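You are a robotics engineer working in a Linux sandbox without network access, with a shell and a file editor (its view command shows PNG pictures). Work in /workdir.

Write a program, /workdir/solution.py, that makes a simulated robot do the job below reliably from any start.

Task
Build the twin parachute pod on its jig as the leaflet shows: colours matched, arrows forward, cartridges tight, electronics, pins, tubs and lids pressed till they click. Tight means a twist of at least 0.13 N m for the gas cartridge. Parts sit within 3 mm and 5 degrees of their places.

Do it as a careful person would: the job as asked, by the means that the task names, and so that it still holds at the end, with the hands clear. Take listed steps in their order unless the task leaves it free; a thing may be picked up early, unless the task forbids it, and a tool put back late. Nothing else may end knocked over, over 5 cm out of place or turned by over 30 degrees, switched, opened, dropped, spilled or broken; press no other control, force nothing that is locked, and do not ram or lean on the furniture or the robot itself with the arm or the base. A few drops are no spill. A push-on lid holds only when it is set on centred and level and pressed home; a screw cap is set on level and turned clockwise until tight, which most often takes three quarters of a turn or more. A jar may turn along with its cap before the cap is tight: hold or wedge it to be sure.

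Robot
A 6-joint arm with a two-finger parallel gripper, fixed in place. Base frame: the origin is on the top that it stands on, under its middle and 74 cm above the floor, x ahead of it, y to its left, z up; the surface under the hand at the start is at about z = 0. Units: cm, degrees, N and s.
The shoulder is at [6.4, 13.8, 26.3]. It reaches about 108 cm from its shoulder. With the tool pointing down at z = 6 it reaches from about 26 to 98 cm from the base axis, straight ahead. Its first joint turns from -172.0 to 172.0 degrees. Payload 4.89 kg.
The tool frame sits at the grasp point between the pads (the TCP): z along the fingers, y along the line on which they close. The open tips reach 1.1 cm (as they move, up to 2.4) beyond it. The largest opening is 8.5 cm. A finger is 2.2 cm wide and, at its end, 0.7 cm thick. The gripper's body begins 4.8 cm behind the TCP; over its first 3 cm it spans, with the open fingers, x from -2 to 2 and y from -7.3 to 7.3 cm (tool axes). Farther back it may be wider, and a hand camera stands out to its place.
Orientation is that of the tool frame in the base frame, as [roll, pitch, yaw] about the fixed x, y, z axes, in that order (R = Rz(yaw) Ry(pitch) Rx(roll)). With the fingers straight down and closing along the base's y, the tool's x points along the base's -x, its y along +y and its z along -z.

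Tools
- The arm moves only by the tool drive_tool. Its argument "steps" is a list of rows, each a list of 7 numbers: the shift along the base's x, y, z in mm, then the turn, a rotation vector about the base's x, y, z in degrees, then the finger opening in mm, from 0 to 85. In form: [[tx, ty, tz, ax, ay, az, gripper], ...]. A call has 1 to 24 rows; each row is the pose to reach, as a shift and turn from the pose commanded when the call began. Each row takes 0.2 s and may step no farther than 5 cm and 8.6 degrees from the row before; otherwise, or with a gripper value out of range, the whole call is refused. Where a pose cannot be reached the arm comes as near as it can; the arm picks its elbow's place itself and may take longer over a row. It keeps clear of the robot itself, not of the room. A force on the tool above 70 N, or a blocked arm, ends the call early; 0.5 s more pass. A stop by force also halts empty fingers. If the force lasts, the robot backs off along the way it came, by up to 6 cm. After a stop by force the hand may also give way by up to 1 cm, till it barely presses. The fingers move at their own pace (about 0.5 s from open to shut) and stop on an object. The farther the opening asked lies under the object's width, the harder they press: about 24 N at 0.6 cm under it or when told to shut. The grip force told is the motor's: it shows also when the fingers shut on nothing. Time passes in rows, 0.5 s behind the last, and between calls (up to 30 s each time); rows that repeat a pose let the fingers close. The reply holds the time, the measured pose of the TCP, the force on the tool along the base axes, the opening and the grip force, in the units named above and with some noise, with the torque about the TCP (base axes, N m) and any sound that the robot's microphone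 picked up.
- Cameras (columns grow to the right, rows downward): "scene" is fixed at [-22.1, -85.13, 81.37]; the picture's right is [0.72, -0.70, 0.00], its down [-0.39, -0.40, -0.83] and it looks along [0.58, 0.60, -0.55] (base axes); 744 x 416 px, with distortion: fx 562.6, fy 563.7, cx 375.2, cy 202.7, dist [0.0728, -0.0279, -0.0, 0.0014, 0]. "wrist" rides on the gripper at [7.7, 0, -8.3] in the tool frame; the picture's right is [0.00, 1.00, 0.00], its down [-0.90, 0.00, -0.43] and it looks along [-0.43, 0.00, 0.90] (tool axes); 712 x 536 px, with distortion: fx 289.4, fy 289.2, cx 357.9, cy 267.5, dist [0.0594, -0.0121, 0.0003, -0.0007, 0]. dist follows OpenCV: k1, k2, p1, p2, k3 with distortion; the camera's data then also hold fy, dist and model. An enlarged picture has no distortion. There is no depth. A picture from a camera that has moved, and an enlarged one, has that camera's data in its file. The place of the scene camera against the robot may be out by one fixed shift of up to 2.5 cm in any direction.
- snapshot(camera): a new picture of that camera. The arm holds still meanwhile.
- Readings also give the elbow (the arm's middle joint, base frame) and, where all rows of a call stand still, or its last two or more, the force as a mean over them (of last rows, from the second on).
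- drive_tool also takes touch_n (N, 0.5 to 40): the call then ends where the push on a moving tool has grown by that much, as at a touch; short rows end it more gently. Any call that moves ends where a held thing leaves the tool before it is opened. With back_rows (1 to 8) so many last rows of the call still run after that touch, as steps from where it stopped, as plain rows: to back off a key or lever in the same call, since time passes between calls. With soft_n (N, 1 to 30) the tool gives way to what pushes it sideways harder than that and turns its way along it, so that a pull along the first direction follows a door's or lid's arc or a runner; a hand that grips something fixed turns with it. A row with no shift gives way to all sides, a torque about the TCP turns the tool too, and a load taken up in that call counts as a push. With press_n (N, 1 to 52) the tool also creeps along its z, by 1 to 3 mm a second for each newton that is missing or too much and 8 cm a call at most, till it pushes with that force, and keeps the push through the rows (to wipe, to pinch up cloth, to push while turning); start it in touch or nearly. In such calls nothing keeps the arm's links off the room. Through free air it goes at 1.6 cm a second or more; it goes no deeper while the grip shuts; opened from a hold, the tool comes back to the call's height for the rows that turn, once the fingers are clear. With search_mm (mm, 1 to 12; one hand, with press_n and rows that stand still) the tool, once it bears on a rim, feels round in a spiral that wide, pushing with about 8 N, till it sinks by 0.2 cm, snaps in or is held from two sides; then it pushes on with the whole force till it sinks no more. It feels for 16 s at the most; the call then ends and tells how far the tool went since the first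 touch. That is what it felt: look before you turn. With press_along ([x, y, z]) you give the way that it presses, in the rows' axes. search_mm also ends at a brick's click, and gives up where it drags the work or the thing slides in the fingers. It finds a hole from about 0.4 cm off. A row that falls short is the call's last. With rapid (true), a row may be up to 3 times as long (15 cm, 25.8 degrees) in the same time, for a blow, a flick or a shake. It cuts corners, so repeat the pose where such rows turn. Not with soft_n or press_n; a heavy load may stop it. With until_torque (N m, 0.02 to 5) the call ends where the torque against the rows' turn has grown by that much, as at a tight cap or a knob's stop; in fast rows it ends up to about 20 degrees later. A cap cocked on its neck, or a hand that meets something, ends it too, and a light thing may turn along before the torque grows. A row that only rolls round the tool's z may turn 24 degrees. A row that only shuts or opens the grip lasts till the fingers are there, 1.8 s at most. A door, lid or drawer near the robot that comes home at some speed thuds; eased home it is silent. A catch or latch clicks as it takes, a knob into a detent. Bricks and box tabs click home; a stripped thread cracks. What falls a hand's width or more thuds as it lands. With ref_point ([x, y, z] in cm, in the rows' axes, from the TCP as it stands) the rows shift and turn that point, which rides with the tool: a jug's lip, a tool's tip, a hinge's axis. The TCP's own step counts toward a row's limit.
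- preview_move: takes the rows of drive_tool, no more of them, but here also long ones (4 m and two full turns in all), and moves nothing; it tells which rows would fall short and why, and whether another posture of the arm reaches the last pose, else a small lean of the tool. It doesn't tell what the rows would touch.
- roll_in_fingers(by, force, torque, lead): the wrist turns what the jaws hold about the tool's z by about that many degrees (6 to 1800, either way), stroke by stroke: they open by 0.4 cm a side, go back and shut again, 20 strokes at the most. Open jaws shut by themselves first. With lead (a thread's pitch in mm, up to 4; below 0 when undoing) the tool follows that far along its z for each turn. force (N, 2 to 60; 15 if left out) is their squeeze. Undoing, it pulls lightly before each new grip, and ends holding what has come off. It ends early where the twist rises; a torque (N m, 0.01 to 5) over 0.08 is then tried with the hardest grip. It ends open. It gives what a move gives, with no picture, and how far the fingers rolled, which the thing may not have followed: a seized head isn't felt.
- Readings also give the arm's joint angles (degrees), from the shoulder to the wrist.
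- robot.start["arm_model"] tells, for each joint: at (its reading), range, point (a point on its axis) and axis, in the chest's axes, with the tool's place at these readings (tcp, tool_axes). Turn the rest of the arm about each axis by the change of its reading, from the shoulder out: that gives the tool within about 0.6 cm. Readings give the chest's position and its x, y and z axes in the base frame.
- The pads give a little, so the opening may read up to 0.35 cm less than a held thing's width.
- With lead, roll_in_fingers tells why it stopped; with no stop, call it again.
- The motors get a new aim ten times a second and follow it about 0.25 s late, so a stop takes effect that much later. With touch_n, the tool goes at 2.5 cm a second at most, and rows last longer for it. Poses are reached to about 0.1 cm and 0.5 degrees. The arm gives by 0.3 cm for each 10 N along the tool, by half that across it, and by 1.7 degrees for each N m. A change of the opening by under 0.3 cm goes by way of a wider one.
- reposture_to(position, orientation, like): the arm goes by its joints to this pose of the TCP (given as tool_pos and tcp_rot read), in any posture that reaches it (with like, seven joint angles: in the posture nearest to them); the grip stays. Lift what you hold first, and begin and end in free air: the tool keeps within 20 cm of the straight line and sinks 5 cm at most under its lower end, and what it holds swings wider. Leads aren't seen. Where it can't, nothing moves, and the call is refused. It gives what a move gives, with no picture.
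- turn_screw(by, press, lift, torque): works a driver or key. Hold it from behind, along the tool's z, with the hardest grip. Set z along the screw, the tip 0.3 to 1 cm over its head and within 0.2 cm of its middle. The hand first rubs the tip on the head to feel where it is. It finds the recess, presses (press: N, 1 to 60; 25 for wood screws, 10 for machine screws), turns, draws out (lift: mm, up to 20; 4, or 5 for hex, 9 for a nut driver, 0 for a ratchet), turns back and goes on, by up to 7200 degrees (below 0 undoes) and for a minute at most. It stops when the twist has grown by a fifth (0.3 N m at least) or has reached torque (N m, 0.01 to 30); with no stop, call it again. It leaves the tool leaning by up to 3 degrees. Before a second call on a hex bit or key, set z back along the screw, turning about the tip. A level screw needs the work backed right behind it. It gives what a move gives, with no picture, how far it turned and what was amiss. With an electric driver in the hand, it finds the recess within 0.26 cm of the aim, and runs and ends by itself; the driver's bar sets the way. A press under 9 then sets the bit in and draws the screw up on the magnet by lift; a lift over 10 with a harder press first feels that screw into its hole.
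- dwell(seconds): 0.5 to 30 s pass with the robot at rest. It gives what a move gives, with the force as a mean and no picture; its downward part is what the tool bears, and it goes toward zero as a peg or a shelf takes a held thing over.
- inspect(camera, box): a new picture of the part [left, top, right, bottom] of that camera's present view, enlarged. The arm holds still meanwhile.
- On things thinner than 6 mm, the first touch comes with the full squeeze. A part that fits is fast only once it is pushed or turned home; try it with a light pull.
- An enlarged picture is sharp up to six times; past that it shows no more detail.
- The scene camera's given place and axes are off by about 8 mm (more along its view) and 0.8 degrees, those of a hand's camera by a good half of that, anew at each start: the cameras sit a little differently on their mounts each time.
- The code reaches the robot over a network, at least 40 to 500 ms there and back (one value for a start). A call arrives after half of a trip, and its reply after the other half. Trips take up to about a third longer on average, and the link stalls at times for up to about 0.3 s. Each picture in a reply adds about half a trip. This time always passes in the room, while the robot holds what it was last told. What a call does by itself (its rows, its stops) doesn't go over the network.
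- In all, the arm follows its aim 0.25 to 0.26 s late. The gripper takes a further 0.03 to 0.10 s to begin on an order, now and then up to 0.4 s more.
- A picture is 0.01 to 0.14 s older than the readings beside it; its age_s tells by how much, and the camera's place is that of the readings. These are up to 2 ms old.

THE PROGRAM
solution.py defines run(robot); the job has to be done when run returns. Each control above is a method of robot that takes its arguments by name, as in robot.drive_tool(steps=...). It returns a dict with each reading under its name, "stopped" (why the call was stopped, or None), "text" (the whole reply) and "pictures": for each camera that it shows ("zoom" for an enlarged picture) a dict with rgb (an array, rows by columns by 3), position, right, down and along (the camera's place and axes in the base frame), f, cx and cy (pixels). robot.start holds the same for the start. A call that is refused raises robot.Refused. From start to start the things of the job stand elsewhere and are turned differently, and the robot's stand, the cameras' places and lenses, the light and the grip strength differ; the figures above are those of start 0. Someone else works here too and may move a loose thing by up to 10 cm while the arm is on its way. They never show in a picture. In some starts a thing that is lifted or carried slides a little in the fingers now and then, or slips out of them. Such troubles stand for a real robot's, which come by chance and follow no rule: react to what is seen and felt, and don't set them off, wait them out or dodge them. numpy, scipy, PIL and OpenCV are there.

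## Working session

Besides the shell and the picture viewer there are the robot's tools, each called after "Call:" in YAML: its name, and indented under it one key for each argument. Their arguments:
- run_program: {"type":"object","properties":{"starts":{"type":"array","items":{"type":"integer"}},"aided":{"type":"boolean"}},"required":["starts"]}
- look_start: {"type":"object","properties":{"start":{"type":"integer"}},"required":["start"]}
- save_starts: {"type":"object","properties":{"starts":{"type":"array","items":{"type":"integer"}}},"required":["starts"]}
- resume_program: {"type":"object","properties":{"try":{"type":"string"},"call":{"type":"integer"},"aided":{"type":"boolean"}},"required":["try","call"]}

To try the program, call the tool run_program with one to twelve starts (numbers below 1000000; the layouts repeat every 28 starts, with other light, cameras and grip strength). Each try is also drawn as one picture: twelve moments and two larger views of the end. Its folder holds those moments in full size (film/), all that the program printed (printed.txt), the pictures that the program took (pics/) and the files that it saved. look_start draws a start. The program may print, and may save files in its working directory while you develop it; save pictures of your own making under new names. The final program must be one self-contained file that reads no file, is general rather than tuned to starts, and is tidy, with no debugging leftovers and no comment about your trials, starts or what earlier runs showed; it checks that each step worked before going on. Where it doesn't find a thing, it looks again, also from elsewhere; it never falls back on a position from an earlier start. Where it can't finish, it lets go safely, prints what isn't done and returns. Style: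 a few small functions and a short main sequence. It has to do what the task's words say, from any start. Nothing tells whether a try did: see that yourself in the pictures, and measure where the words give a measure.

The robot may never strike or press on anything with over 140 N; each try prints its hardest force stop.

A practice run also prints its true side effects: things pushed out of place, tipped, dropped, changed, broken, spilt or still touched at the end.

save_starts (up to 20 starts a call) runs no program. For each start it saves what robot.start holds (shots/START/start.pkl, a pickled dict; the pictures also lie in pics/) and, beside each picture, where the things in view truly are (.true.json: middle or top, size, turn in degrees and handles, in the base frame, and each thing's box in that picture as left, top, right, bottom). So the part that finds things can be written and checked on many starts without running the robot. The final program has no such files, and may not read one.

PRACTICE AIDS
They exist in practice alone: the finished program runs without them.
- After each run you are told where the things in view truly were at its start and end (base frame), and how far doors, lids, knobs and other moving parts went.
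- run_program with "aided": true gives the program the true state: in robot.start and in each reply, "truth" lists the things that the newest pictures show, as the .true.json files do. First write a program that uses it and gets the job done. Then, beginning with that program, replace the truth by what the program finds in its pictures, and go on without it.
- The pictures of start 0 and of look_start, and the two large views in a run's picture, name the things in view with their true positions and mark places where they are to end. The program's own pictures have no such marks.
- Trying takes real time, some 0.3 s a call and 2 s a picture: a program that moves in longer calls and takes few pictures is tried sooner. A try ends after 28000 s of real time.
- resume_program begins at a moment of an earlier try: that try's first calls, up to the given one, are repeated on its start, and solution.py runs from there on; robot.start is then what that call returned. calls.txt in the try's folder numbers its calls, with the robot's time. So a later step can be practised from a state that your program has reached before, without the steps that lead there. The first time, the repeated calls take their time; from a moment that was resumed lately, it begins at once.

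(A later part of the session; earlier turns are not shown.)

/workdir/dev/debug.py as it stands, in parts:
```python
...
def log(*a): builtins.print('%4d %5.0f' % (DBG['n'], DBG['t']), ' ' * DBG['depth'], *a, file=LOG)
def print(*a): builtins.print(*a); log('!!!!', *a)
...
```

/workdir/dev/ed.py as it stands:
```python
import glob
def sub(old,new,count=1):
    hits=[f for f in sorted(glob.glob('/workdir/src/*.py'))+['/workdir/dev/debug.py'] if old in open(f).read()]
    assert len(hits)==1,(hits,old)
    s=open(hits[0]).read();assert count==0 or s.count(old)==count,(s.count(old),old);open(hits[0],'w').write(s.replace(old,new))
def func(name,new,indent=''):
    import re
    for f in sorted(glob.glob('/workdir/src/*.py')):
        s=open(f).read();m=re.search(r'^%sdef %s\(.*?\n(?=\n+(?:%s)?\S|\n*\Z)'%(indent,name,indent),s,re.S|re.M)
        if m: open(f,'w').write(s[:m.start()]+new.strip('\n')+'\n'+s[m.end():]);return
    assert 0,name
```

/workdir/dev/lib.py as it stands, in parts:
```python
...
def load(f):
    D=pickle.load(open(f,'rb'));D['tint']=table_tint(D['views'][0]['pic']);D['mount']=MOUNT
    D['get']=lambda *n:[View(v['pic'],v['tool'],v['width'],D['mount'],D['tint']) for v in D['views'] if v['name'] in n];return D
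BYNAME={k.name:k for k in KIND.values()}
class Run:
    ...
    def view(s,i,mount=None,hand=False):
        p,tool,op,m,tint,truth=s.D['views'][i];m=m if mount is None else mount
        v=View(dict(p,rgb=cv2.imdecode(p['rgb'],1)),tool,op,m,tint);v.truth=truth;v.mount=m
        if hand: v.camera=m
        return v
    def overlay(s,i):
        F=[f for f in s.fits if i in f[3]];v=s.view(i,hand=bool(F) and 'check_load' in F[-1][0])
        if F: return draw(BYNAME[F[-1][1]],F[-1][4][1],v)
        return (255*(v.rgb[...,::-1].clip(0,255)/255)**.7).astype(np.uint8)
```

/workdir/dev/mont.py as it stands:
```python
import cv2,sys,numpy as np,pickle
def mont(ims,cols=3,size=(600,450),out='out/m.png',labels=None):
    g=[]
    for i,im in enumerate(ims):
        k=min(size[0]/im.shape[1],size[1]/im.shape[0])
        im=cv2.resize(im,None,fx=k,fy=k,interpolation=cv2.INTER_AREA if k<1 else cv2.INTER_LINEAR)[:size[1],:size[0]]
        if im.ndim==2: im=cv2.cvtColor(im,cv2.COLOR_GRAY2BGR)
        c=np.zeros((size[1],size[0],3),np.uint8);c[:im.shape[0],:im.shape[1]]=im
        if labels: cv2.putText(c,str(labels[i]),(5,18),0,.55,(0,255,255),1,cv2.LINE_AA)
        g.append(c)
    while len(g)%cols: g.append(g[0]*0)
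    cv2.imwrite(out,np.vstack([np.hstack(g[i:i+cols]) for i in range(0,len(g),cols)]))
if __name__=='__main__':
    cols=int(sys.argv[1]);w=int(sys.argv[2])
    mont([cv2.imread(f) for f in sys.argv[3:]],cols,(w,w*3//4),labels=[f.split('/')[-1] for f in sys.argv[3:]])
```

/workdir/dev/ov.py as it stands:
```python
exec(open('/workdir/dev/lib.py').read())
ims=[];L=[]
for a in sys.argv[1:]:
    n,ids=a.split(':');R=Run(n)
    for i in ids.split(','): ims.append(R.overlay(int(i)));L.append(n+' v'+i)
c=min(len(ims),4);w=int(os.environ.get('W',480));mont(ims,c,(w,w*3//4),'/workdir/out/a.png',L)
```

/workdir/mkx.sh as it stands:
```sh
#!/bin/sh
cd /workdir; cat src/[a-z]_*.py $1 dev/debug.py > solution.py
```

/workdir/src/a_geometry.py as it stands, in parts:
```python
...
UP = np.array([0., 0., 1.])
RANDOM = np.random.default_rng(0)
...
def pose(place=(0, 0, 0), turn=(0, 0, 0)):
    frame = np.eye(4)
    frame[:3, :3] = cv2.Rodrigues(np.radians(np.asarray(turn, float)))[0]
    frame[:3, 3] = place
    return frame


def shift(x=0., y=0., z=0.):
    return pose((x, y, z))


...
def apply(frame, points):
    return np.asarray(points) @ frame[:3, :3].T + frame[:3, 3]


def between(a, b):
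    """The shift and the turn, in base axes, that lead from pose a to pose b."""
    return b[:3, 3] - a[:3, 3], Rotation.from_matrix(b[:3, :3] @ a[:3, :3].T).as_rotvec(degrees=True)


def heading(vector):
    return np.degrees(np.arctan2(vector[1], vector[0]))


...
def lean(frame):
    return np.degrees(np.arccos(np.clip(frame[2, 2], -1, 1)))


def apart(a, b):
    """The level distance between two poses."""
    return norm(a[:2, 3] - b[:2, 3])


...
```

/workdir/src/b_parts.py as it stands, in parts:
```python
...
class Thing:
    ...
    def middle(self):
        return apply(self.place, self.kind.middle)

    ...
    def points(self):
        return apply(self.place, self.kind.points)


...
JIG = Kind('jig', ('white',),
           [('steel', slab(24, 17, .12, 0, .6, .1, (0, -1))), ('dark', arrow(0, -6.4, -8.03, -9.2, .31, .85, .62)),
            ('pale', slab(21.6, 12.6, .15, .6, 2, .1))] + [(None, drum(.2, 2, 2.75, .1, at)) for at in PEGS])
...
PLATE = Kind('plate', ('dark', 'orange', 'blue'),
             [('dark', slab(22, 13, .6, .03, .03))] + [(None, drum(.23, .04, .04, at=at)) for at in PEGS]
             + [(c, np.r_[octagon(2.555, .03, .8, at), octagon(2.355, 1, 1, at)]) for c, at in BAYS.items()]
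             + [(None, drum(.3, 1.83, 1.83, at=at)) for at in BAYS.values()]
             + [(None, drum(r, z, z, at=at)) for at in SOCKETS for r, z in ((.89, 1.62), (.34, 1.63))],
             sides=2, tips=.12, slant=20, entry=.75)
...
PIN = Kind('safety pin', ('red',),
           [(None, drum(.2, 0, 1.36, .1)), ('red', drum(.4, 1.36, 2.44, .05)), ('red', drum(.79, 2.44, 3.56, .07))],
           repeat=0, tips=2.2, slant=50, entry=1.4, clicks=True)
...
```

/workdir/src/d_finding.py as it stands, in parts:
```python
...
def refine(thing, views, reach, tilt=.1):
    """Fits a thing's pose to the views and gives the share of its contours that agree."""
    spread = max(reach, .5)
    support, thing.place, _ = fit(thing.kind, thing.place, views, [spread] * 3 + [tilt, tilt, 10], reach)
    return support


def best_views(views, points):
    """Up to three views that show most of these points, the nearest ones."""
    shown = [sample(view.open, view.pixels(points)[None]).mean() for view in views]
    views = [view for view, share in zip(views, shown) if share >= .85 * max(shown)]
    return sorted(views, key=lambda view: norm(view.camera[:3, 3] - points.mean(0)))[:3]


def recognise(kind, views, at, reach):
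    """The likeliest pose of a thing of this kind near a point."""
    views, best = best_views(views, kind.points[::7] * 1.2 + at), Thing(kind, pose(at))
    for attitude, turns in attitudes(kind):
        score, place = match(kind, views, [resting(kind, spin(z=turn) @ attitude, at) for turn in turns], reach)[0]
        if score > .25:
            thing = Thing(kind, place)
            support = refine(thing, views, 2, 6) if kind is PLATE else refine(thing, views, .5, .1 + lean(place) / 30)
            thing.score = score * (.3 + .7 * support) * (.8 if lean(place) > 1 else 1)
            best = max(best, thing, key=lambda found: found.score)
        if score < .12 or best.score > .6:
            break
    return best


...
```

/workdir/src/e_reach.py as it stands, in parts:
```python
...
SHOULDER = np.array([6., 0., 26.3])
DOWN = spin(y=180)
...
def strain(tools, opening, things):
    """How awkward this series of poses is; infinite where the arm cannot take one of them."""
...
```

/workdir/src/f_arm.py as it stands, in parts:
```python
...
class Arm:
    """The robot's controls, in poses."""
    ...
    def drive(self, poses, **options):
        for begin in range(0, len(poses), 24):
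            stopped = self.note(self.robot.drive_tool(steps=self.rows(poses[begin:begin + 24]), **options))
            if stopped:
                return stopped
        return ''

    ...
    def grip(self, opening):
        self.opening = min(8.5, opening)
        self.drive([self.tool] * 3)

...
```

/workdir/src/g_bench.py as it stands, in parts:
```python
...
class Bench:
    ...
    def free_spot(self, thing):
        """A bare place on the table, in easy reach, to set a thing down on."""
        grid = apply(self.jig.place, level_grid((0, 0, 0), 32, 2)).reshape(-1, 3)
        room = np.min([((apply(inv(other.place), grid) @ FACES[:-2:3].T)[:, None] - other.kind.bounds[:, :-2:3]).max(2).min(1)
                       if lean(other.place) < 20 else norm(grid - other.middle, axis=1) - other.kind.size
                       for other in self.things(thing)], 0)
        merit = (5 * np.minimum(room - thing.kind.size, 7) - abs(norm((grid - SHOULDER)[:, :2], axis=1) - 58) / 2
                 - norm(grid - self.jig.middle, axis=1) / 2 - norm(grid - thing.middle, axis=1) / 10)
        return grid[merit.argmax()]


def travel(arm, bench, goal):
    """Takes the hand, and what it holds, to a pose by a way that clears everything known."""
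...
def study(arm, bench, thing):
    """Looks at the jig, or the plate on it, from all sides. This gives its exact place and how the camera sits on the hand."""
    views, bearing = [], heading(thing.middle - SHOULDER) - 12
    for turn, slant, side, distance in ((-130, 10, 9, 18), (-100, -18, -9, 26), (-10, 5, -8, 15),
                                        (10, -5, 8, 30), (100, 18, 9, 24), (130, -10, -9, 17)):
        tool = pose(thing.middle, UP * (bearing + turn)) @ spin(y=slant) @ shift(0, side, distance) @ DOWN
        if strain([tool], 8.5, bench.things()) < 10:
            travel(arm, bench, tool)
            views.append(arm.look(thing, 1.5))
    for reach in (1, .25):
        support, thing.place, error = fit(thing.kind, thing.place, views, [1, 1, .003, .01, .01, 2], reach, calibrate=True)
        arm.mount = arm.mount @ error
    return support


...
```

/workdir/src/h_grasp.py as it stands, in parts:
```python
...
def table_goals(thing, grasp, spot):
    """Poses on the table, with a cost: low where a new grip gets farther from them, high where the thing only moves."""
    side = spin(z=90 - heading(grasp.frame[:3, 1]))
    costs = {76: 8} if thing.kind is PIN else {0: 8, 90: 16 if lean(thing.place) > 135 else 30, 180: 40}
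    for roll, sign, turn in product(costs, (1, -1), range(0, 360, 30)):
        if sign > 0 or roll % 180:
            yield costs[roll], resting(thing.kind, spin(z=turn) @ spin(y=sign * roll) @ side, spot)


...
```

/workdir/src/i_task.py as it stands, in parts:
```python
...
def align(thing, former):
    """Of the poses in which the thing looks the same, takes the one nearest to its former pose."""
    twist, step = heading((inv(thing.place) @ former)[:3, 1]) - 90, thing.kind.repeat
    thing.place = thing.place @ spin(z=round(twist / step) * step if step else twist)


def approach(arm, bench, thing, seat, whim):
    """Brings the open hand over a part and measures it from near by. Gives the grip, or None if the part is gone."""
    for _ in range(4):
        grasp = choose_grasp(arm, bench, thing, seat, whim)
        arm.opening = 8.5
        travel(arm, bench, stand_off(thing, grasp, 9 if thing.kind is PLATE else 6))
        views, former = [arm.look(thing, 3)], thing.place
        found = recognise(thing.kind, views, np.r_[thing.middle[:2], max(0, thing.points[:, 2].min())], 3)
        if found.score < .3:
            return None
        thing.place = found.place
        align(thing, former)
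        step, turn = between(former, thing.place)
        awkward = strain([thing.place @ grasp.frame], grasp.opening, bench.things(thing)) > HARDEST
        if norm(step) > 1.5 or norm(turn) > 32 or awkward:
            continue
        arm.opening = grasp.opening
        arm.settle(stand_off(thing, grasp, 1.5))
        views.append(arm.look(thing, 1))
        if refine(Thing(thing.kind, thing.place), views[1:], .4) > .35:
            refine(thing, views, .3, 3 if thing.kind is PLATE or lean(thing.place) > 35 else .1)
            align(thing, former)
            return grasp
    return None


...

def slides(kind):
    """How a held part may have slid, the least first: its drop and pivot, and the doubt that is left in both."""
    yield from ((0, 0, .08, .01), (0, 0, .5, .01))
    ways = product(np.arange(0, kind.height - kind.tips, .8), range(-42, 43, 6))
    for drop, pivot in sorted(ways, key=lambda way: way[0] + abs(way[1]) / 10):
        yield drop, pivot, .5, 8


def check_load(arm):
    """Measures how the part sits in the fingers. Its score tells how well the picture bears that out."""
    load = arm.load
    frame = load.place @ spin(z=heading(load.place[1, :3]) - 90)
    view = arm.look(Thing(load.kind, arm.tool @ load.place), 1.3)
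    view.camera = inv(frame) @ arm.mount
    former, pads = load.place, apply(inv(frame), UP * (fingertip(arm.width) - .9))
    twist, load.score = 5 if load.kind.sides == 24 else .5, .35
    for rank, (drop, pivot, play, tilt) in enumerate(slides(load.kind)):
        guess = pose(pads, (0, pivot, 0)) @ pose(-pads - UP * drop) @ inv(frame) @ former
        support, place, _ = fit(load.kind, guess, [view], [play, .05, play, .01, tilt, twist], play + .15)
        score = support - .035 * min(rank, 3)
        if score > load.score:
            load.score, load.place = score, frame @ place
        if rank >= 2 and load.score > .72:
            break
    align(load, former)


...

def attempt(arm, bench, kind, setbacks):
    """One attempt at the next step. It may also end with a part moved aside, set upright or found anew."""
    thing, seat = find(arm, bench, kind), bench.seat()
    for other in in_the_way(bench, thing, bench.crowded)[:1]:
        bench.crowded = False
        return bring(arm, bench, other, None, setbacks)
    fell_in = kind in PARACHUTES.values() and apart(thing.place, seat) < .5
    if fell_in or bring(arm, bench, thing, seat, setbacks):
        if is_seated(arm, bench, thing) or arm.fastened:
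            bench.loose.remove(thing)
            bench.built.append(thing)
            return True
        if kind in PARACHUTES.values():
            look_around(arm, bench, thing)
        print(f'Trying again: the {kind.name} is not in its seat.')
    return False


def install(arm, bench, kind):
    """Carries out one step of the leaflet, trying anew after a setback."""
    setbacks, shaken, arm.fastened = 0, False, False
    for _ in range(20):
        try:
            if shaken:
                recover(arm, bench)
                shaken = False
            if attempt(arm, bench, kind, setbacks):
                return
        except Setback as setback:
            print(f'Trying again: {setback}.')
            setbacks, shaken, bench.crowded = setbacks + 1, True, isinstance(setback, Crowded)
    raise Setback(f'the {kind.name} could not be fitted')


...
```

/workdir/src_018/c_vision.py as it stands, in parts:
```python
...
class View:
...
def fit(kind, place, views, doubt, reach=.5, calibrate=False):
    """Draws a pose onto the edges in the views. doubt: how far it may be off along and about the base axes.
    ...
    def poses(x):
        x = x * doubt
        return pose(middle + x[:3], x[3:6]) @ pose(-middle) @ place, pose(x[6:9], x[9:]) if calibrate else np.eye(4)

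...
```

```bash
cd /workdir && ./lg 021_start9 165 169 'load'; ./lg 021_start17 130 136 'load'; ./lg 021_start11 194 256 'load|choose|> |pick|MOVED' | cut -c1-170; ./lg 021_start11 328 345 'choose'; python3 dev/ov.py 021_start9:48 021_start17:38 021_start11:53,61 021_start18:1,3,65 021_start13:76
```

```text
 167 306 load v47 slid [-.04 -.03 -0.] [0. 0. 0.] <safety pin .80 [37.86 -21.16 1.94] y.1 t[-.1 -.3] ERR [.05 -.06 -.08] yaw -27.0 tilt 2> w 1.56
 169 310 load v48 slid [-.47 .02 -.3] [.24 -12.65 -.03] <safety pin .75 [27.38 -42.38 6.55] y.1 t[-12.8 .1] ERR [.08 -.18 .19] yaw -27.0 tilt 2> w 1.56
 134 231 load v37 slid [-.11 -.02 .11] [-0. -.14 0.] <safety pin .83 [68.83 -8.34 2.04] y-.0 t[-0. -0.] ERR [.03 -.04 .02] yaw -29.0 tilt 2> w 1.59
 136 234 load v38 slid [-.48 .01 -.26] [.13 -12.47 .35] <safety pin .78 [53.62 -15.05 6.73] y-30.0 t[-8.9 -8.8] ERR [.15 -.07 .27] yaw -59.0 tilt 2> w 1.59
 195 383 load v52 slid [-.04 -.06 .02] [0. 0. -0.] <safety pin .85 [-5.69 -57.37 1.92] y3.5 t[62.5 -38.5] ERR [.01 -.02 -.07] yaw -6.0 tilt 76> w 1.55
 198 390 load v53 slid [.01 -0. .17] [-.09 8.34 -.13] <safety pin .89 [17.31 -62.05 6.17] y90.2 t[8.2 2.3] ERR [.09 -.4 -.17] yaw 85.0 tilt 3> w 1.55
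 200 392 load v54 slid [-.01 -0. .01] [0. 0. -0.] <safety pin .97 [17.29 -62.12 8.26] y90.2 t[8.2 2.3] ERR [.16 -.48 -.18] yaw 85.0 tilt 3> w 1.55
 202 397 load v55 slid [-.01 -0. .01] [0. -0. -0.] <safety pin .95 [-4.48 -55.19 4.04] y42.2 t[75.9 .1] ERR [.02 -.01 -.53] yaw 43.0 tilt 70> w 1.55
 203 400 > drive {'touch_n': 2.5} [-4.6, -58.76, 4.12] F [.4, -.3, .1] w 1.55 
 204 403 > drive {'touch_n': 2} [-4.47, -58.92, 3.27] F [-.9, -.8, -.4] w 1.55 row 11: touch r
 205 405 > drive {'press_n': 2, 'soft_n': 1} [-4.47, -58.94, 3.25] F [.0, -.5, 2.1] w 1.55 
 206 407 > drive {'press_n': 1, 'soft_n': 1} [-4.47, -58.94, 3.26] F [.4, -.4, .9] w 1.55 
 210 410 choose_grasp <safety pin .00 [-4.49 -55.23 .17] y42.4 t[76. -0.] ERR [.01 -.06 -4.4] yaw 43.0 tilt 70> -> <grasp w1.6 tilt -40 final True> cpu .4
 212 413 MOVED safety pin [[17.3, -48.0, 4.3], [-4.5, -56.9, 5.0]] -> [-4.3, -58.0, .8] 91
 212 413 recognise [v56] -> <safety pin .61 [-4.32 -56.16 .58] y87.9 t[94.6 1.9] ERR [.01 .07 -.37] yaw -1.0 tilt 91> cpu .1
 216 418 MOVED safety pin [[17.3, -48.0, 4.3], [-4.3, -58.0, .8]] -> [-4.3, -58.6, .8] 92
 216 418 refine <safety pin .00 [-4.3 -56.67 .82] y-16.9 t[94.6 1.8] ERR [.04 .16 -.12] yaw -1.0 tilt 92> [v57] -> .92 cpu .0
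 216 418 refine <safety pin .00 [-4.29 -56.11 .28] y-17.0 t[94.5 .5] ERR [.02 .72 -.66] yaw -1.0 tilt 92> [v56 v57] -> .72 cpu .0
 216 418 pick <safety pin .00 [-4.29 -56.11 .28] y-17.2 t[94.5 .5] ERR [.02 .72 -.66] yaw -1.0 tilt 92> <grasp w1.6 tilt -40 final True>
 218 421 > drive {'touch_n': 4} [-4.22, -61.76, 2.29] F [.5, .5, .0] w 2.77 row 3: touch ro
 222 424 choose_grasp <safety pin .00 [-4.29 -56.11 .28] y-17.2 t[94.5 .5] ERR [.02 .72 -.66] yaw -1.0 tilt 92> -> <grasp w1.6 tilt -50 final True> cpu .4
 224 427 MOVED safety pin [[17.3, -48.0, 4.3], [-4.3, -58.6, .8]] -> [-4.3, -59.6, .8] 91
 224 427 recognise [v58] -> <safety pin .62 [-4.29 -57.69 .66] y89.4 t[92. 1.7] ERR [.04 .13 -.2] yaw -1.0 tilt 91> cpu .1
 226 427 choose_grasp <safety pin .00 [-4.29 -57.69 .66] y-6.8 t[92. 1.7] ERR [.04 .13 -.2] yaw -1.0 tilt 91> -> <grasp w1.6 tilt -40 final True> cpu .4
 228 430 recognise [v59] -> <safety pin .65 [-4.28 -58.04 .62] y-109.3 t[89.2 1.5] ERR [.05 .08 -.16] yaw -1.0 tilt 91> cpu .1
 231 434 MOVED safety pin [[17.3, -48.0, 4.3], [-4.3, -59.9, .8]] -> [-4.3, -60.3, .8] 91
 231 434 refine <safety pin .00 [-4.3 -58.48 .66] y4.2 t[89.2 1.7] ERR [.04 .04 -.12] yaw -1.0 tilt 91> [v60] -> .90 cpu .0
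 231 434 refine <safety pin .00 [-4.3 -58.2 .72] y16.7 t[86.1 1.7] ERR [.03 .32 .04] yaw -1.0 tilt 91> [v59 v60] -> .75 cpu .0
 231 434 pick <safety pin .00 [-4.3 -58.2 .72] y16.3 t[86.1 1.7] ERR [.03 .32 .04] yaw -1.0 tilt 91> <grasp w1.6 tilt -40 final True>
 234 439 > drive {'touch_n': 4} [-4.26, -62.32, 2.91] F [.2, -.1, -.6] w 2.79 
 237 442 load v61 slid [-1.06 .03 -.13] [-.1 -8.61 -.13] <safety pin .63 [-4.26 -59.07 1.88] y42.3 t[77.5 1.2] ERR [-.04 .09 -.43] yaw -1.0 tilt 91> w 1.61
 239 448 load v62 slid [.01 0. -.01] [-0. 0. 0.] <safety pin .77 [17.48 -61.87 6.49] y59.9 t[.1 -.3] ERR [-.12 -.38 -.13] yaw 41.0 tilt 14> w 1.61
 242 452 > drive {'touch_n': 3} [17.82, -60.07, 7.53] F [-.4, .0, 1.0] w 1.61 row 4: touch ro
 243 457 > drive {'press_n': 16, 'search_mm': 4} [17.8, -59.74, 6.19] F [.1, .9, 1.4] w 1.58 went: [-.02, .34, -1.35] ; row 6: it sank and bears again, or is held from tw
 244 459 > drive {'press_n': 1, 'soft_n': 1} [17.81, -59.73, 6.19] F [.2, -.4, .0] w 1.58 
 246 462 > drive {'press_n': 15, 'soft_n': 1} [17.82, -59.75, 6.02] F [.9, .2, 15.7] w 1.58 
 247 464 > drive {'press_n': 1, 'soft_n': 1} [17.79, -59.73, 6.11] F [-.8, .4, 2.6] w 1.58 
 253 470 choose_grasp <safety pin .00 [17.29 -62.01 2.5] y59.8 t[0. 0.] ERR [-.31 -.51 -4.12] yaw 41.0 tilt 14> -> <grasp w1.6 tilt 0 final True> cpu .7
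 255 477 MOVED safety pin [[17.3, -48.0, 4.3], [17.6, -61.5, 8.4]] -> [19.9, -72.8, .8] 91
 255 477 recognise [v63] -> <safety pin .00 [17.29 -62.01 2.5] y.0 t[0. 0.] ERR [-2.61 10.79 3.48] yaw 21.0 tilt 91> cpu .0
 331 677 choose_grasp <gas cartridge .00 [-4.49 -56.96 -0.] y-90.0 t[0. 0.] ERR [-.29 .14 -3.9] yaw -150.0 tilt 0> -> <grasp w2.2 tilt 20 final False> cpu 1.3
```

View /workdir/out/a.png

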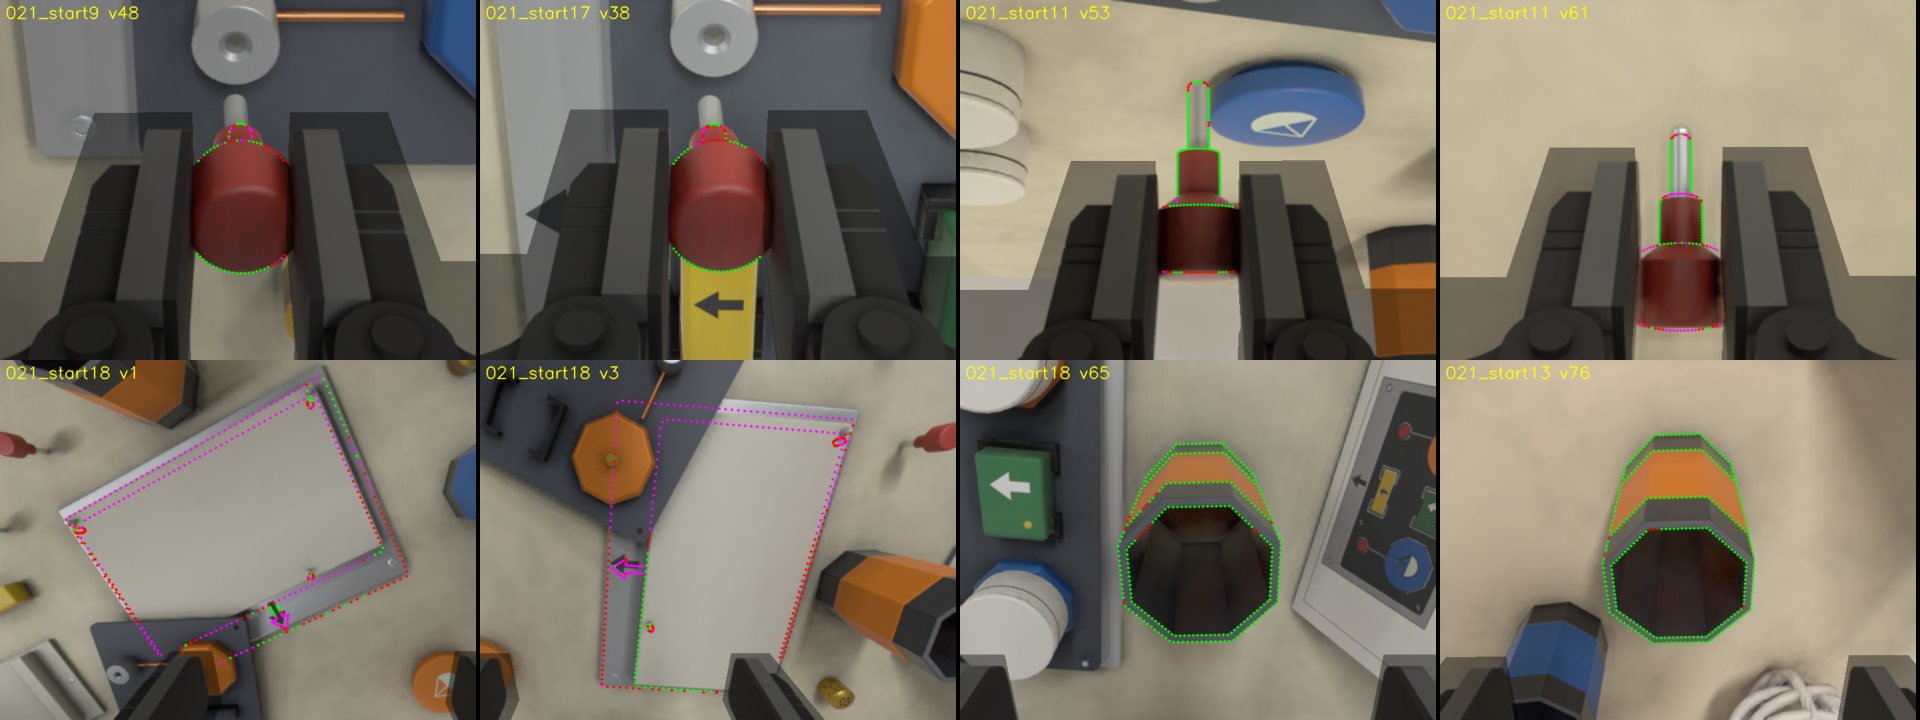

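```bash
cd /workdir && python3 - <<'E'
exec(open('dev/ed.py').read())
func('slides','''
def slides(kind):
    """How a held part may have slid, the least first: its drop and pivot, and the doubt that is left in both."""
    yield from ((0, 0, .08, .01), (0, 0, .4, .01))
    ways = product(np.arange(-.7, kind.height - kind.tips, .7), range(-42, 43, 6))
    for drop, pivot in sorted(ways, key=lambda way: abs(way[0]) + abs(way[1]) / 10):
        yield drop, pivot, .4, 4
''')
sub("""[play, .05, play, .01, tilt, twist], play + .15)
        score = support - .035 * min(rank, 3)
        if score > load.score:
            load.score, load.place = score, frame @ place
        if rank >= 2 and load.score > .72:""","""[play, .05, play, 1.5, tilt, twist], play + .15)
        score = support - .035 * min(rank, 3) - lean(place) / 300
        if score > load.score:
            load.score, load.place = score, frame @ place
        if load.score > (.85 if rank < 2 else .7):""")
E
cat > dev/t17.py <<'E'
exec(open('/workdir/dev/lib.py').read())
class A: pass
res={}
for n in sorted(x.split('/')[-1] for p in sys.argv[1].split(',') for x in glob.glob('runs/'+p)):
    R=Run(n);last=-9
    for st,name,P0,ids,(s,P,_) in R.fits:
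        if 'check_load' in st and (len(sys.argv)<3 or name.split()[-1] in sys.argv[2:]):
            if ids[0]!=last+1: load=Thing(BYNAME[name],P0)
            last=ids[0];v=R.view(last);a=A();a.load=load;a.tool=v.tool;a.mount=v.mount;a.width=R.D['views'][last][2];a.look=lambda *x:v;old=load.place;t=time.time()
            check_load(a);W=v.tool@load.place;c=apply(W,UP*.75 if name=='plate' else load.kind.middle)
            o=min(v.truth[name],key=lambda o:norm(c-o['centre']));e=c-o['centre'];dt=lean(W)-o['tilt']
            if norm(e)<1.5: res.setdefault(name,[]).append((load.score,norm(e[:2]),abs(e[2]),abs(dt)))
            if 1.5>norm(e)>.27 or abs(dt)>3 or load.score<.7: print(n[1:],'v%d'%last,name,'s%.2f'%load.score,e,'dtilt %.0f'%dt,'slid',*[x.round(1) for x in between(old,load.place)],'%.1fs'%(time.time()-t))
for k,r in res.items(): r=np.array(r);print(k,len(r),'score',np.percentile(r[:,0],[0,10,50]),'err med',np.median(r[:,1:],0),'max',r[:,1:].max(0))
E
python3 dev/t17.py '02[01]*'
```

```text
20_start0 v92 blue parachute s0.82 [ 0.08  0.12 -0.24] dtilt 0 slid [-0.  0.  0.] [-0.4 -0.  -0. ] 0.1s
20_start10 v88 blue parachute s0.81 [ 0.18  0.12 -0.28] dtilt 1 slid [0.  0.  0.1] [ 0.1  1.5 -0. ] 0.1s
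20_start10 v89 blue parachute s0.89 [ 0.22  0.01 -0.29] dtilt -1 slid [-0.  0. -0.] [-0.1  0.   0. ] 0.0s
20_start4 v86 blue parachute s0.79 [ 0.09 -0.16 -0.24] dtilt 0 slid [-0. -0.  0.] [ 0.2 -0.  -0. ] 0.1s
20_start6 v111 orange parachute s0.86 [ 0.08 -0.12 -0.25] dtilt 0 slid [-0.  0.  0.] [-0.  0.  0.] 0.0s
20_start6 v115 blue parachute s0.79 [ 0.   -0.2  -0.18] dtilt -1 slid [-0. -0.  0.] [0.1 0.  0. ] 0.1s
21_start12 v81 blue parachute s0.79 [ 0.02 -0.18 -0.22] dtilt 2 slid [ 0. -0. -0.] [-0.1  1.7  0. ] 0.1s
21_start12 v82 blue parachute s0.88 [ 0.04 -0.19 -0.22] dtilt -2 slid [-0.  0.  0.] [-0.1  0.   0. ] 0.0s
21_start14 v81 blue parachute s0.83 [ 0.02 -0.13 -0.24] dtilt 1 slid [0.  0.  0.1] [0.  1.1 0. ] 0.1s
21_start14 v82 blue parachute s0.84 [ 0.04 -0.13 -0.32] dtilt 1 slid [-0.  0.  0.] [-0.1  0.   0. ] 0.1s
plate 32 score [0.73 0.76 0.95] err med [0.05 0.09 0.23] max [0.19 0.16 0.87]
battery 35 score [0.94 0.97 0.99] err med [0.04 0.03 0.29] max [0.11 0.09 0.76]
trigger unit 34 score [0.92 0.99 0.99] err med [0.05 0.05 0.23] max [0.12 0.19 1.78]
safety pin 74 score [0.73 0.9  0.98] err med [0.06 0.03 0.36] max [0.25 0.26 2.68]
gas cartridge 106 score [0.9  0.99 1.  ] err med [0.05 0.03 0.26] max [0.13 0.11 0.83]
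piston 53 score [0.94 0.97 0.99] err med [0.11 0.11 0.24] max [0.2  0.18 0.76]
orange tub 26 score [0.7  0.88 0.95] err med [0.04 0.04 0.25] max [0.1  0.12 0.75]
blue tub 28 score [0.72 0.87 0.96] err med [0.04 0.02 0.21] max [0.11 0.08 2.26]
orange parachute 26 score [0.76 0.8  0.83] err med [0.08 0.19 0.21] max [0.17 0.25 1.09]
blue parachute 26 score [0.77 0.79 0.82] err med [0.15 0.21 0.84] max [0.22 0.32 2.24]
orange lid 26 score [0.85 0.96 0.98] err med [0.08 0.06 0.22] max [0.19 0.15 0.86]
blue lid 27 score [0.76 0.94 0.97] err med [0.07 0.05 0.23] max [0.13 0.14 0.75]
```

```bash
cd /workdir && cat > dev/t18.py <<'E'
exec(open('/workdir/dev/lib.py').read())
for n in sorted(x.split('/')[-1] for p in sys.argv[1].split(',') for x in glob.glob('runs/'+p)):
    R=Run(n);F=[f for f in R.fits if f[0][-1]=='study'];st,name,P0,ids,_=F[0];V=[R.view(i) for i in ids];G=F[-1][4][1];out=[]
    for off,reach in (((0,0),1),((0,0),1.6),((0,.7),1),((0,-.7),1),((.7,0),1),((-.7,0),1)):
        for v in V: v.camera=v.tool@v.mount
        P=P0@shift(*off);t=time.time()
        for r in (reach,.25): s,P,e=fit(JIG,P,V,[1,1,.003,.01,.01,2],r,True)
        out.append('%.2f/%.2f'%(s,apart(P,G)))
    print(n,len(V),(inv(G)@P0)[:2,3],*out,'%.1f'%(time.time()-t))
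E
python3 dev/t18.py '02[01]*'
```

```text
020_start0 6 [-0.25 -0.27] 0.67/0.04 0.67/0.04 0.67/0.04 0.67/0.04 0.67/0.04 0.67/0.04 0.4
020_start1 6 [-0.39 -0.42] 0.57/0.07 0.57/0.07 0.57/0.07 0.58/0.06 0.58/0.07 0.35/0.26 0.3
020_start10 6 [-0.32 -0.32] 0.67/0.03 0.67/0.03 0.67/0.03 0.67/0.03 0.67/0.03 0.67/0.03 0.3
020_start4 6 [ 0.   -0.16] 0.59/0.02 0.59/0.02 0.59/0.02 0.60/0.02 0.60/0.02 0.59/0.02 0.3
020_start6 6 [ 0.83 -0.01] 0.62/0.07 0.62/0.07 0.62/0.07 0.62/0.06 0.62/0.07 0.62/0.06 0.3
020_start8 6 [-0.34  0.5 ] 0.65/0.01 0.65/0.01 0.64/0.01 0.65/0.01 0.65/0.01 0.65/0.01 0.3
021_start11 6 [ 0.33 -0.04] 0.59/0.02 0.59/0.02 0.59/0.02 0.59/0.02 0.59/0.02 0.59/0.02 0.3
021_start12 6 [ 0.46 -0.2 ] 0.72/0.03 0.72/0.03 0.72/0.03 0.72/0.03 0.72/0.03 0.72/0.03 0.3
021_start13 6 [-0.07 -0.17] 0.62/0.04 0.61/0.04 0.61/0.04 0.62/0.04 0.62/0.04 0.62/0.04 0.3
021_start14 6 [ 0.2  -0.39] 0.67/0.03 0.66/0.03 0.66/0.03 0.67/0.03 0.66/0.03 0.66/0.03 0.3
021_start15 6 [0.64 0.06] 0.60/0.05 0.60/0.05 0.60/0.05 0.60/0.05 0.35/0.53 0.60/0.05 0.3
021_start16 6 [0.06 0.28] 0.69/0.04 0.69/0.04 0.69/0.04 0.68/0.04 0.68/0.04 0.68/0.04 0.4
021_start17 6 [-0.24  0.94] 0.55/0.04 0.67/0.01 0.31/0.93 0.67/0.01 0.67/0.01 0.37/0.60 0.3
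021_start18 6 [-0.86 -0.4 ] 0.45/0.08 0.59/0.06 0.59/0.06 0.26/0.94 0.58/0.06 0.28/1.20 0.3
021_start7 6 [-0.37  0.07] 0.67/0.06 0.67/0.06 0.67/0.06 0.67/0.06 0.67/0.06 0.66/0.06 0.4
021_start9 6 [0.03 0.14] 0.58/0.04 0.58/0.04 0.58/0.04 0.58/0.04 0.58/0.04 0.58/0.04 0.3
```

```bash
cd /workdir && cat > dev/t19.py <<'E'
exec(open('/workdir/dev/lib.py').read())
ims=[]
COL=dict(red=(0,0,255),orange=(0,140,255),yellow=(0,255,255),green=(0,200,0),blue=(255,0,0),pale=(255,255,255),steel=(255,255,120),dark=(90,0,90),table=(120,140,140))
for a in sys.argv[1:]:
    n,ids=a.split(':');R=Run(n)
    for i in ids.split(','):
        v=R.view(int(i));ims.append(R.overlay(int(i)));ims.append(sum(v.maps[k][...,None]*np.array(c) for k,c in COL.items()).clip(0,255).astype(np.uint8))
mont(ims,4,(400,300),'/workdir/out/a.png')
E
python3 dev/t19.py 021_start18:65 021_start13:76
```

```text
(no output)
```

View /workdir/out/a.png

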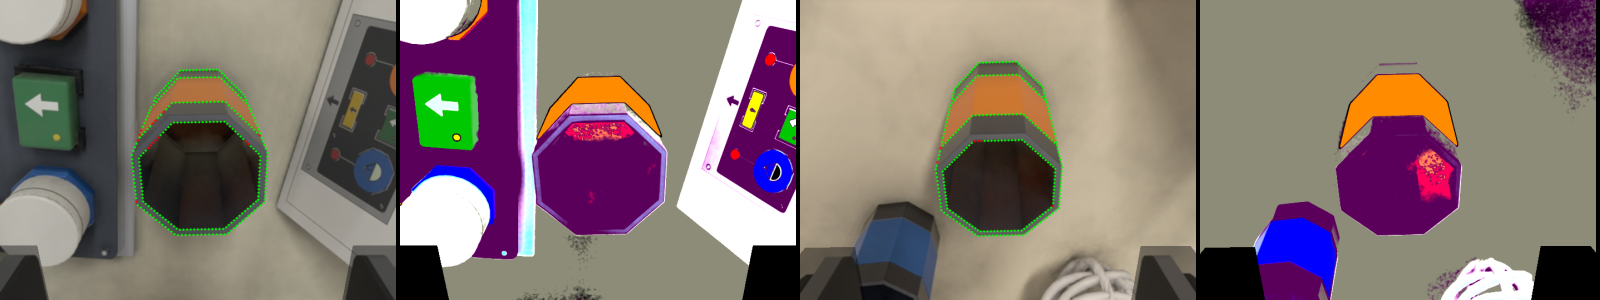

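```bash
cd /workdir && cat > dev/t20.py <<'E'
exec(open('/workdir/dev/lib.py').read())
res={}
for n in sorted(x.split('/')[-1] for p in sys.argv[1].split(',') for x in glob.glob('runs/'+p)):
    R=Run(n);done=set()
    for st,name,P0,ids,(s,P,_) in R.fits:
        if st[-2:]==['recognise','refine'] and 'detect' not in st and ids[0] not in done:
            done.add(ids[0]);k=BYNAME[name];v=R.view(ids[0]);t0=Thing(k,P0)
            o=min(v.truth[name],key=lambda o:norm(t0.middle-o['centre']))
            t=recognise(k,[v],np.r_[t0.middle[:2],max(0,t0.points[:,2].min())],3);c=apply(t.place,UP*.75) if name=='plate' else t.middle;e=c-o['centre'];dt=lean(t.place)-o['tilt']
            if norm(e)<1.5: res.setdefault(name,[]).append((t.score,norm(e[:2]),abs(e[2]),abs(dt)))
            if norm(e)>.5 or abs(dt)>5 or t.score<.55: print(n[1:],'v%d'%ids[0],name,'s%.2f'%t.score,'sup %.2f'%s,e,'dtilt %.0f'%dt)
for k,r in res.items(): r=np.array(r);print(k,len(r),'score',np.percentile(r[:,0],[0,10,50]),'err med',np.median(r[:,1:],0),'max',r[:,1:].max(0))
E
python3 dev/t20.py '02[01]*'; ./lg 021_start13 252 270 '> |load|MOVED|cand' | cut -c1-160; ./lg 021_start7 88 100 '> |load|MOVED|cand|recog' | cut -c1-160
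```

```text
20_start0 v13 plate s0.54 sup 0.81 [ 0.   -0.04  0.02] dtilt 0
20_start0 v76 blue tub s0.39 sup 0.88 [-0.15  0.16  0.46] dtilt 0
20_start1 v43 safety pin s0.45 sup 0.13 [-1.76  0.98  0.1 ] dtilt 14
20_start10 v74 blue tub s0.16 sup 0.13 [-11.47  -1.75   2.35] dtilt 0
20_start4 v13 plate s0.53 sup 0.84 [-0.07 -0.04  0.06] dtilt 0
20_start8 v39 safety pin s0.42 sup 0.18 [-1.09 -1.74  0.06] dtilt 13
21_start11 v17 plate s0.54 sup 0.84 [-0.04  0.    0.02] dtilt -0
21_start12 v13 plate s0.53 sup 0.85 [0.01 0.01 0.06] dtilt 0
21_start13 v76 orange tub s0.46 sup 0.36 [-0.21  0.16  0.34] dtilt 0
plate 16 score [0.53 0.53 0.67] err med [0.05 0.05 0.14] max [0.14 0.14 0.46]
battery 32 score [0.68 0.76 0.81] err med [0.06 0.07 0.01] max [0.21 0.16 0.03]
trigger unit 18 score [0.77 0.8  0.84] err med [0.03 0.03 0.01] max [0.08 0.07 0.02]
safety pin 37 score [0.63 0.66 0.88] err med [0.04 0.03 0.01] max [0.14 0.37 3.67]
gas cartridge 56 score [0.62 0.64 0.74] err med [0.04 0.05 0.02] max [0.12 0.15 0.03]
piston 27 score [0.78 0.83 0.85] err med [0.04 0.07 0.  ] max [0.12 0.11 0.01]
orange tub 13 score [0.46 0.73 0.8 ] err med [0.05 0.01 0.05] max [0.26 0.34 0.1 ]
blue tub 14 score [0.39 0.77 0.82] err med [0.04 0.05 0.04] max [0.22 0.46 0.1 ]
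orange parachute 14 score [0.74 0.75 0.76] err med [0.06 0.18 0.01] max [0.1  0.25 0.03]
blue parachute 13 score [0.6  0.66 0.7 ] err med [0.12 0.26 0.01] max [0.23 0.32 0.03]
orange lid 15 score [0.66 0.84 0.88] err med [0.06 0.08 0.  ] max [0.11 0.13 0.02]
blue lid 14 score [0.82 0.85 0.86] err med [0.06 0.07 0.01] max [0.14 0.13 0.01]
 252 581 refine <piston .00 [64.24 -47.43 .12] y-2.4 t[0. 0.] ERR [-.06 -.03 .12] yaw 47.0 tilt 0> [v66] -> .96 cpu .0
 252 581 refine <piston .64 [64.24 -47.43 .11] y-2.2 t[-0. 0.] ERR [-.06 -.03 .11] yaw 47.0 tilt 0> [v65 v66] -> .95 cpu .0
 252 581 pick <piston .64 [64.24 -47.43 .11] y-1.5 t[-0. 0.] ERR [-.06 -.03 .11] yaw 47.0 tilt 0> <grasp w4.9 tilt 0 final True>
 254 584 > drive {'touch_n': 4} [64.29, -47.43, 3.18] F [.3, 1.0, .4] w 6.1 
 257 587 load v67 slid [.04 -0. .02] [0. -0. 0.] <piston .98 [64.25 -47.37 2.11] y-1.6 t[-.1 -.1] ERR [-.05 .03 .11] yaw 47.0 tilt 0> w 4.96
 258 591 > drive {} [67.57, -19.56, 11.61] F [-.1, .0, .0] w .0 row 13: the held thing left the tool; the commanded pose is now the measured one
 262 594 choose_grasp <piston .00 [67.57 -19.45 3.3] y30.0 t[-0. 0.] ERR [9.17 -9.15 -0.] yaw 156.0 tilt 0> -> <grasp w4.9 tilt 0 final True> cpu .6
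 264 598 MOVED piston [[64.3, -47.4, 3.4], [58.4, -10.3, 4.7]] -> [70.2, -30.9, 1.4] 0
 264 598 recognise [v68] -> <piston .00 [67.57 -19.45 3.3] y.0 t[0. 0.] ERR [-2.63 11.45 3.3] yaw 66.0 tilt 0> cpu .0
 268 603 cand <piston .82 [70.22 -31.04 -.08] y-8.2 t[-0. -0.] ERR [.02 -.14 -.08] yaw 66.0 tilt 0>
 268 603 cand <piston .28 [86.84 -7.46 .05] y-.2 t[-0. -0.] ERR [16.64 23.44 .05] yaw 66.0 tilt 0>
 270 603 choose_grasp <piston .82 [70.22 -31.04 -.08] y-8.2 t[-0. -0.] ERR [.02 -.14 -.08] yaw 66.0 tilt 0> -> <grasp w4.9 tilt 0 final True> cpu .7
 88 205 > drive {'touch_n': 4} [53.46, -19.07, 3.11] F [-.1, .9, -.3] w 2.99 
 91 209 load v29 slid [.05 .01 -.05] [-0. -0. .12] <battery .96 [53.44 -19.1 1.95] y92.7 t[0. 0.] ERR [.04 -0. .03] yaw 93.0 tilt 0> w 1.79
 97 222 choose_grasp <battery .00 [27.47 -54.98 2.3] y-90.1 t[-0. 0.] ERR [-25.93 -35.88 .37] yaw 93.0 tilt 0> -> <grasp w1.8 tilt 0 final True> cpu .1
 99 226 MOVED battery [[53.4, -19.1, 2.8]] -> [27.5, -55.0, 3.3] 0
 99 226 recognise [v30] -> <battery .84 [27.49 -54.91 2.53] y-90.0 t[-0. -0.] ERR [-.01 .09 .1] yaw -90.0 tilt 0> cpu .1
```

```bash
cd /workdir && python3 - <<'E'
exec(open('dev/ed.py').read())
sub("""    costs = {76: 8} if thing.kind is PIN else {0: 8, 90: 16 if lean(thing.place) > 135 else 30, 180: 40}
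""","""    costs = {round(lean(thing.place)): 30}
    costs.update({76: 8, 50: 20} if thing.kind is PIN else {90: 16} if lean(thing.place) > 135 else {0: 8})
""")
sub("""                 - norm(grid - self.jig.middle, axis=1) / 2 - norm(grid - thing.middle, axis=1) / 10)
        return grid[merit.argmax()]""","""                 - norm(grid - self.jig.middle, axis=1) / 2 - norm(grid - thing.middle, axis=1) / 10)
        ranked = grid[np.argsort(-merit - RANDOM.random(len(grid)))]
        handy = (spot for spot in ranked
                 if strain([pose(spot + 10 * UP, UP * heading(spot - SHOULDER)) @ DOWN], 8.5, self.fixed) < 1)
        return next(handy, ranked[0])""")
sub("""        if refine(Thing(thing.kind, thing.place), views[1:], .4) > .35:
            refine(thing, views, .3, 3 if thing.kind is PLATE or lean(thing.place) > 35 else .1)
            align(thing, former)
            return grasp
""","""        if remeasure(thing, views):
            align(thing, former)
            return grasp
""")
sub("def best_views(",'''def remeasure(thing, views):
    """Fits a thing to all views or, if it has moved between them, to the last. Tells whether that one still shows it."""
    tilt = 3 if thing.kind is PLATE or lean(thing.place) > 2 else .1
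    lately = Thing(thing.kind, thing.place)
    support = refine(lately, views[-1:], .5, tilt)
    if refine(thing, views, .3, tilt) < support - .12:
        thing.place = lately.place
    return support > .35


def best_views(''')
sub("    for reach in (1, .25):\n        support, thing.place, error","    for reach in (1.7, .7, .25):\n        support, thing.place, error")
sub("""    setbacks, shaken, arm.fastened = 0, False, False
    for _ in range(20):""","""    shaken = arm.fastened = False
    for tries in range(20):""")
sub("attempt(arm, bench, kind, setbacks):\n                return","attempt(arm, bench, kind, max(0, tries - 1) / 2):\n                return")
sub("setbacks, shaken, bench.crowded = setbacks + 1, True, isinstance(setback, Crowded)","shaken, bench.crowded = True, isinstance(setback, Crowded)")
sub("setbacks","whim",0)
sub("""            support = refine(thing, views, 2, 6) if kind is PLATE else refine(thing, views, .5, .1 + lean(place) / 30)
""","""            for span in (2, .5) if kind is PLATE else (.7, .4):
                support = refine(thing, views, span, 6 if kind is PLATE else .1 + lean(place) / 30)
""")
E
python3 dev/t20.py '02[01]*'
```

```text
20_start0 v13 plate s0.54 sup 0.81 [ 0.   -0.04  0.02] dtilt 0
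20_start1 v43 safety pin s0.46 sup 0.13 [-1.56  0.86 -0.05] dtilt 13
20_start10 v74 blue tub s0.17 sup 0.13 [-11.63  -1.49   2.75] dtilt 0
20_start4 v13 plate s0.53 sup 0.84 [-0.07 -0.04  0.06] dtilt 0
20_start8 v39 safety pin s0.45 sup 0.18 [-0.87 -1.49 -0.15] dtilt 12
21_start11 v17 plate s0.54 sup 0.84 [-0.04  0.    0.02] dtilt -0
21_start11 v49 safety pin s0.62 sup 0.60 [ 0.1   0.04 -0.64] dtilt 8
21_start12 v13 plate s0.53 sup 0.85 [0.01 0.01 0.06] dtilt 0
plate 16 score [0.53 0.53 0.67] err med [0.05 0.05 0.14] max [0.14 0.14 0.46]
battery 32 score [0.68 0.76 0.81] err med [0.06 0.06 0.01] max [0.22 0.23 0.06]
trigger unit 18 score [0.77 0.8  0.84] err med [0.03 0.03 0.02] max [0.08 0.07 0.04]
safety pin 37 score [0.62 0.67 0.88] err med [0.04 0.03 0.02] max [0.14 0.64 8.38]
gas cartridge 56 score [0.62 0.63 0.74] err med [0.04 0.06 0.04] max [0.13 0.16 0.06]
piston 27 score [0.78 0.82 0.86] err med [0.04 0.07 0.01] max [0.12 0.12 0.02]
orange tub 13 score [0.72 0.78 0.82] err med [0.04 0.01 0.08] max [0.09 0.08 0.15]
blue tub 14 score [0.7  0.77 0.82] err med [0.04 0.03 0.07] max [0.08 0.08 0.18]
orange parachute 14 score [0.72 0.74 0.75] err med [0.06 0.19 0.01] max [0.11 0.27 0.05]
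blue parachute 13 score [0.57 0.67 0.7 ] err med [0.13 0.3  0.01] max [0.34 0.35 0.08]
orange lid 15 score [0.71 0.84 0.88] err med [0.06 0.08 0.01] max [0.11 0.13 0.04]
blue lid 14 score [0.82 0.85 0.87] err med [0.06 0.07 0.02] max [0.15 0.13 0.03]
```

```bash
cd /workdir && python3 - <<'E'
exec(open('dev/ed.py').read())
sub("for span in (2, .5) if kind is PLATE else (.7, .4):","for span in (max(.45, kind.size / 6.5), .4):")
E
python3 dev/t20.py '02[01]*' | grep -E "^2|tub" | cut -c1-120
cat > dev/faults.py <<'E'


# ================= fault injection (development only)
_follow = Arm.follow; FAULT = dict(done=set(), rng=None, p=.85)
def follow(self, poses):
    import inspect
    if FAULT['rng'] is None: FAULT['rng'] = np.random.default_rng(int(abs(self.robot.start['pictures']['wrist']['f']) * 1000))
    rng = FAULT['rng']; caller = inspect.stack()[1]
    if self.load and self.opening == 0 and caller.function == 'travel':
        step = len(caller.frame.f_locals['bench'].built)
        if step not in FAULT['done']:
            FAULT['done'].add(step)
            if rng.random() < FAULT['p'] * (.4 if step == 0 else 1):
                k = int(len(poses) * rng.random() ** .7); poses = (poses + poses[-1:] * 3)[:k + 3]
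                if len(poses) > 24: self.drive(poses[:-8]); poses = poses[-8:]
                rows = self.rows(poses)
                for r in rows[-3:]: r[6] = min(85, self.width * 10 + 6)
                log('INJECT', self.load.kind.name)
                self.robot.drive_tool(steps=rows)
                self.grip(0)
    _follow(self, poses)
Arm.follow = follow
E
./mkx.sh dev/faults.py
```

```text
20_start0 v13 plate s0.53 sup 0.81 [ 0.   -0.04  0.02] dtilt 0
20_start1 v43 safety pin s0.46 sup 0.13 [-1.54  0.84  0.01] dtilt 16
20_start1 v87 blue parachute s0.57 sup 0.65 [ 0.34 -0.17 -0.34] dtilt 0
20_start10 v74 blue tub s0.17 sup 0.13 [-11.63  -1.49   2.75] dtilt 0
20_start4 v13 plate s0.53 sup 0.84 [-0.07 -0.04  0.06] dtilt 0
20_start8 v39 safety pin s0.45 sup 0.18 [-1.03 -1.59 -0.03] dtilt 13
21_start11 v17 plate s0.54 sup 0.84 [-0.04  0.    0.02] dtilt -0
21_start11 v49 safety pin s0.61 sup 0.60 [ 0.09  0.05 -0.4 ] dtilt 10
21_start12 v13 plate s0.53 sup 0.85 [0.01 0.01 0.06] dtilt 0
orange tub 13 score [0.72 0.78 0.82] err med [0.04 0.01 0.08] max [0.09 0.08 0.16]
blue tub 14 score [0.7  0.77 0.82] err med [0.04 0.03 0.07] max [0.08 0.08 0.17]
```

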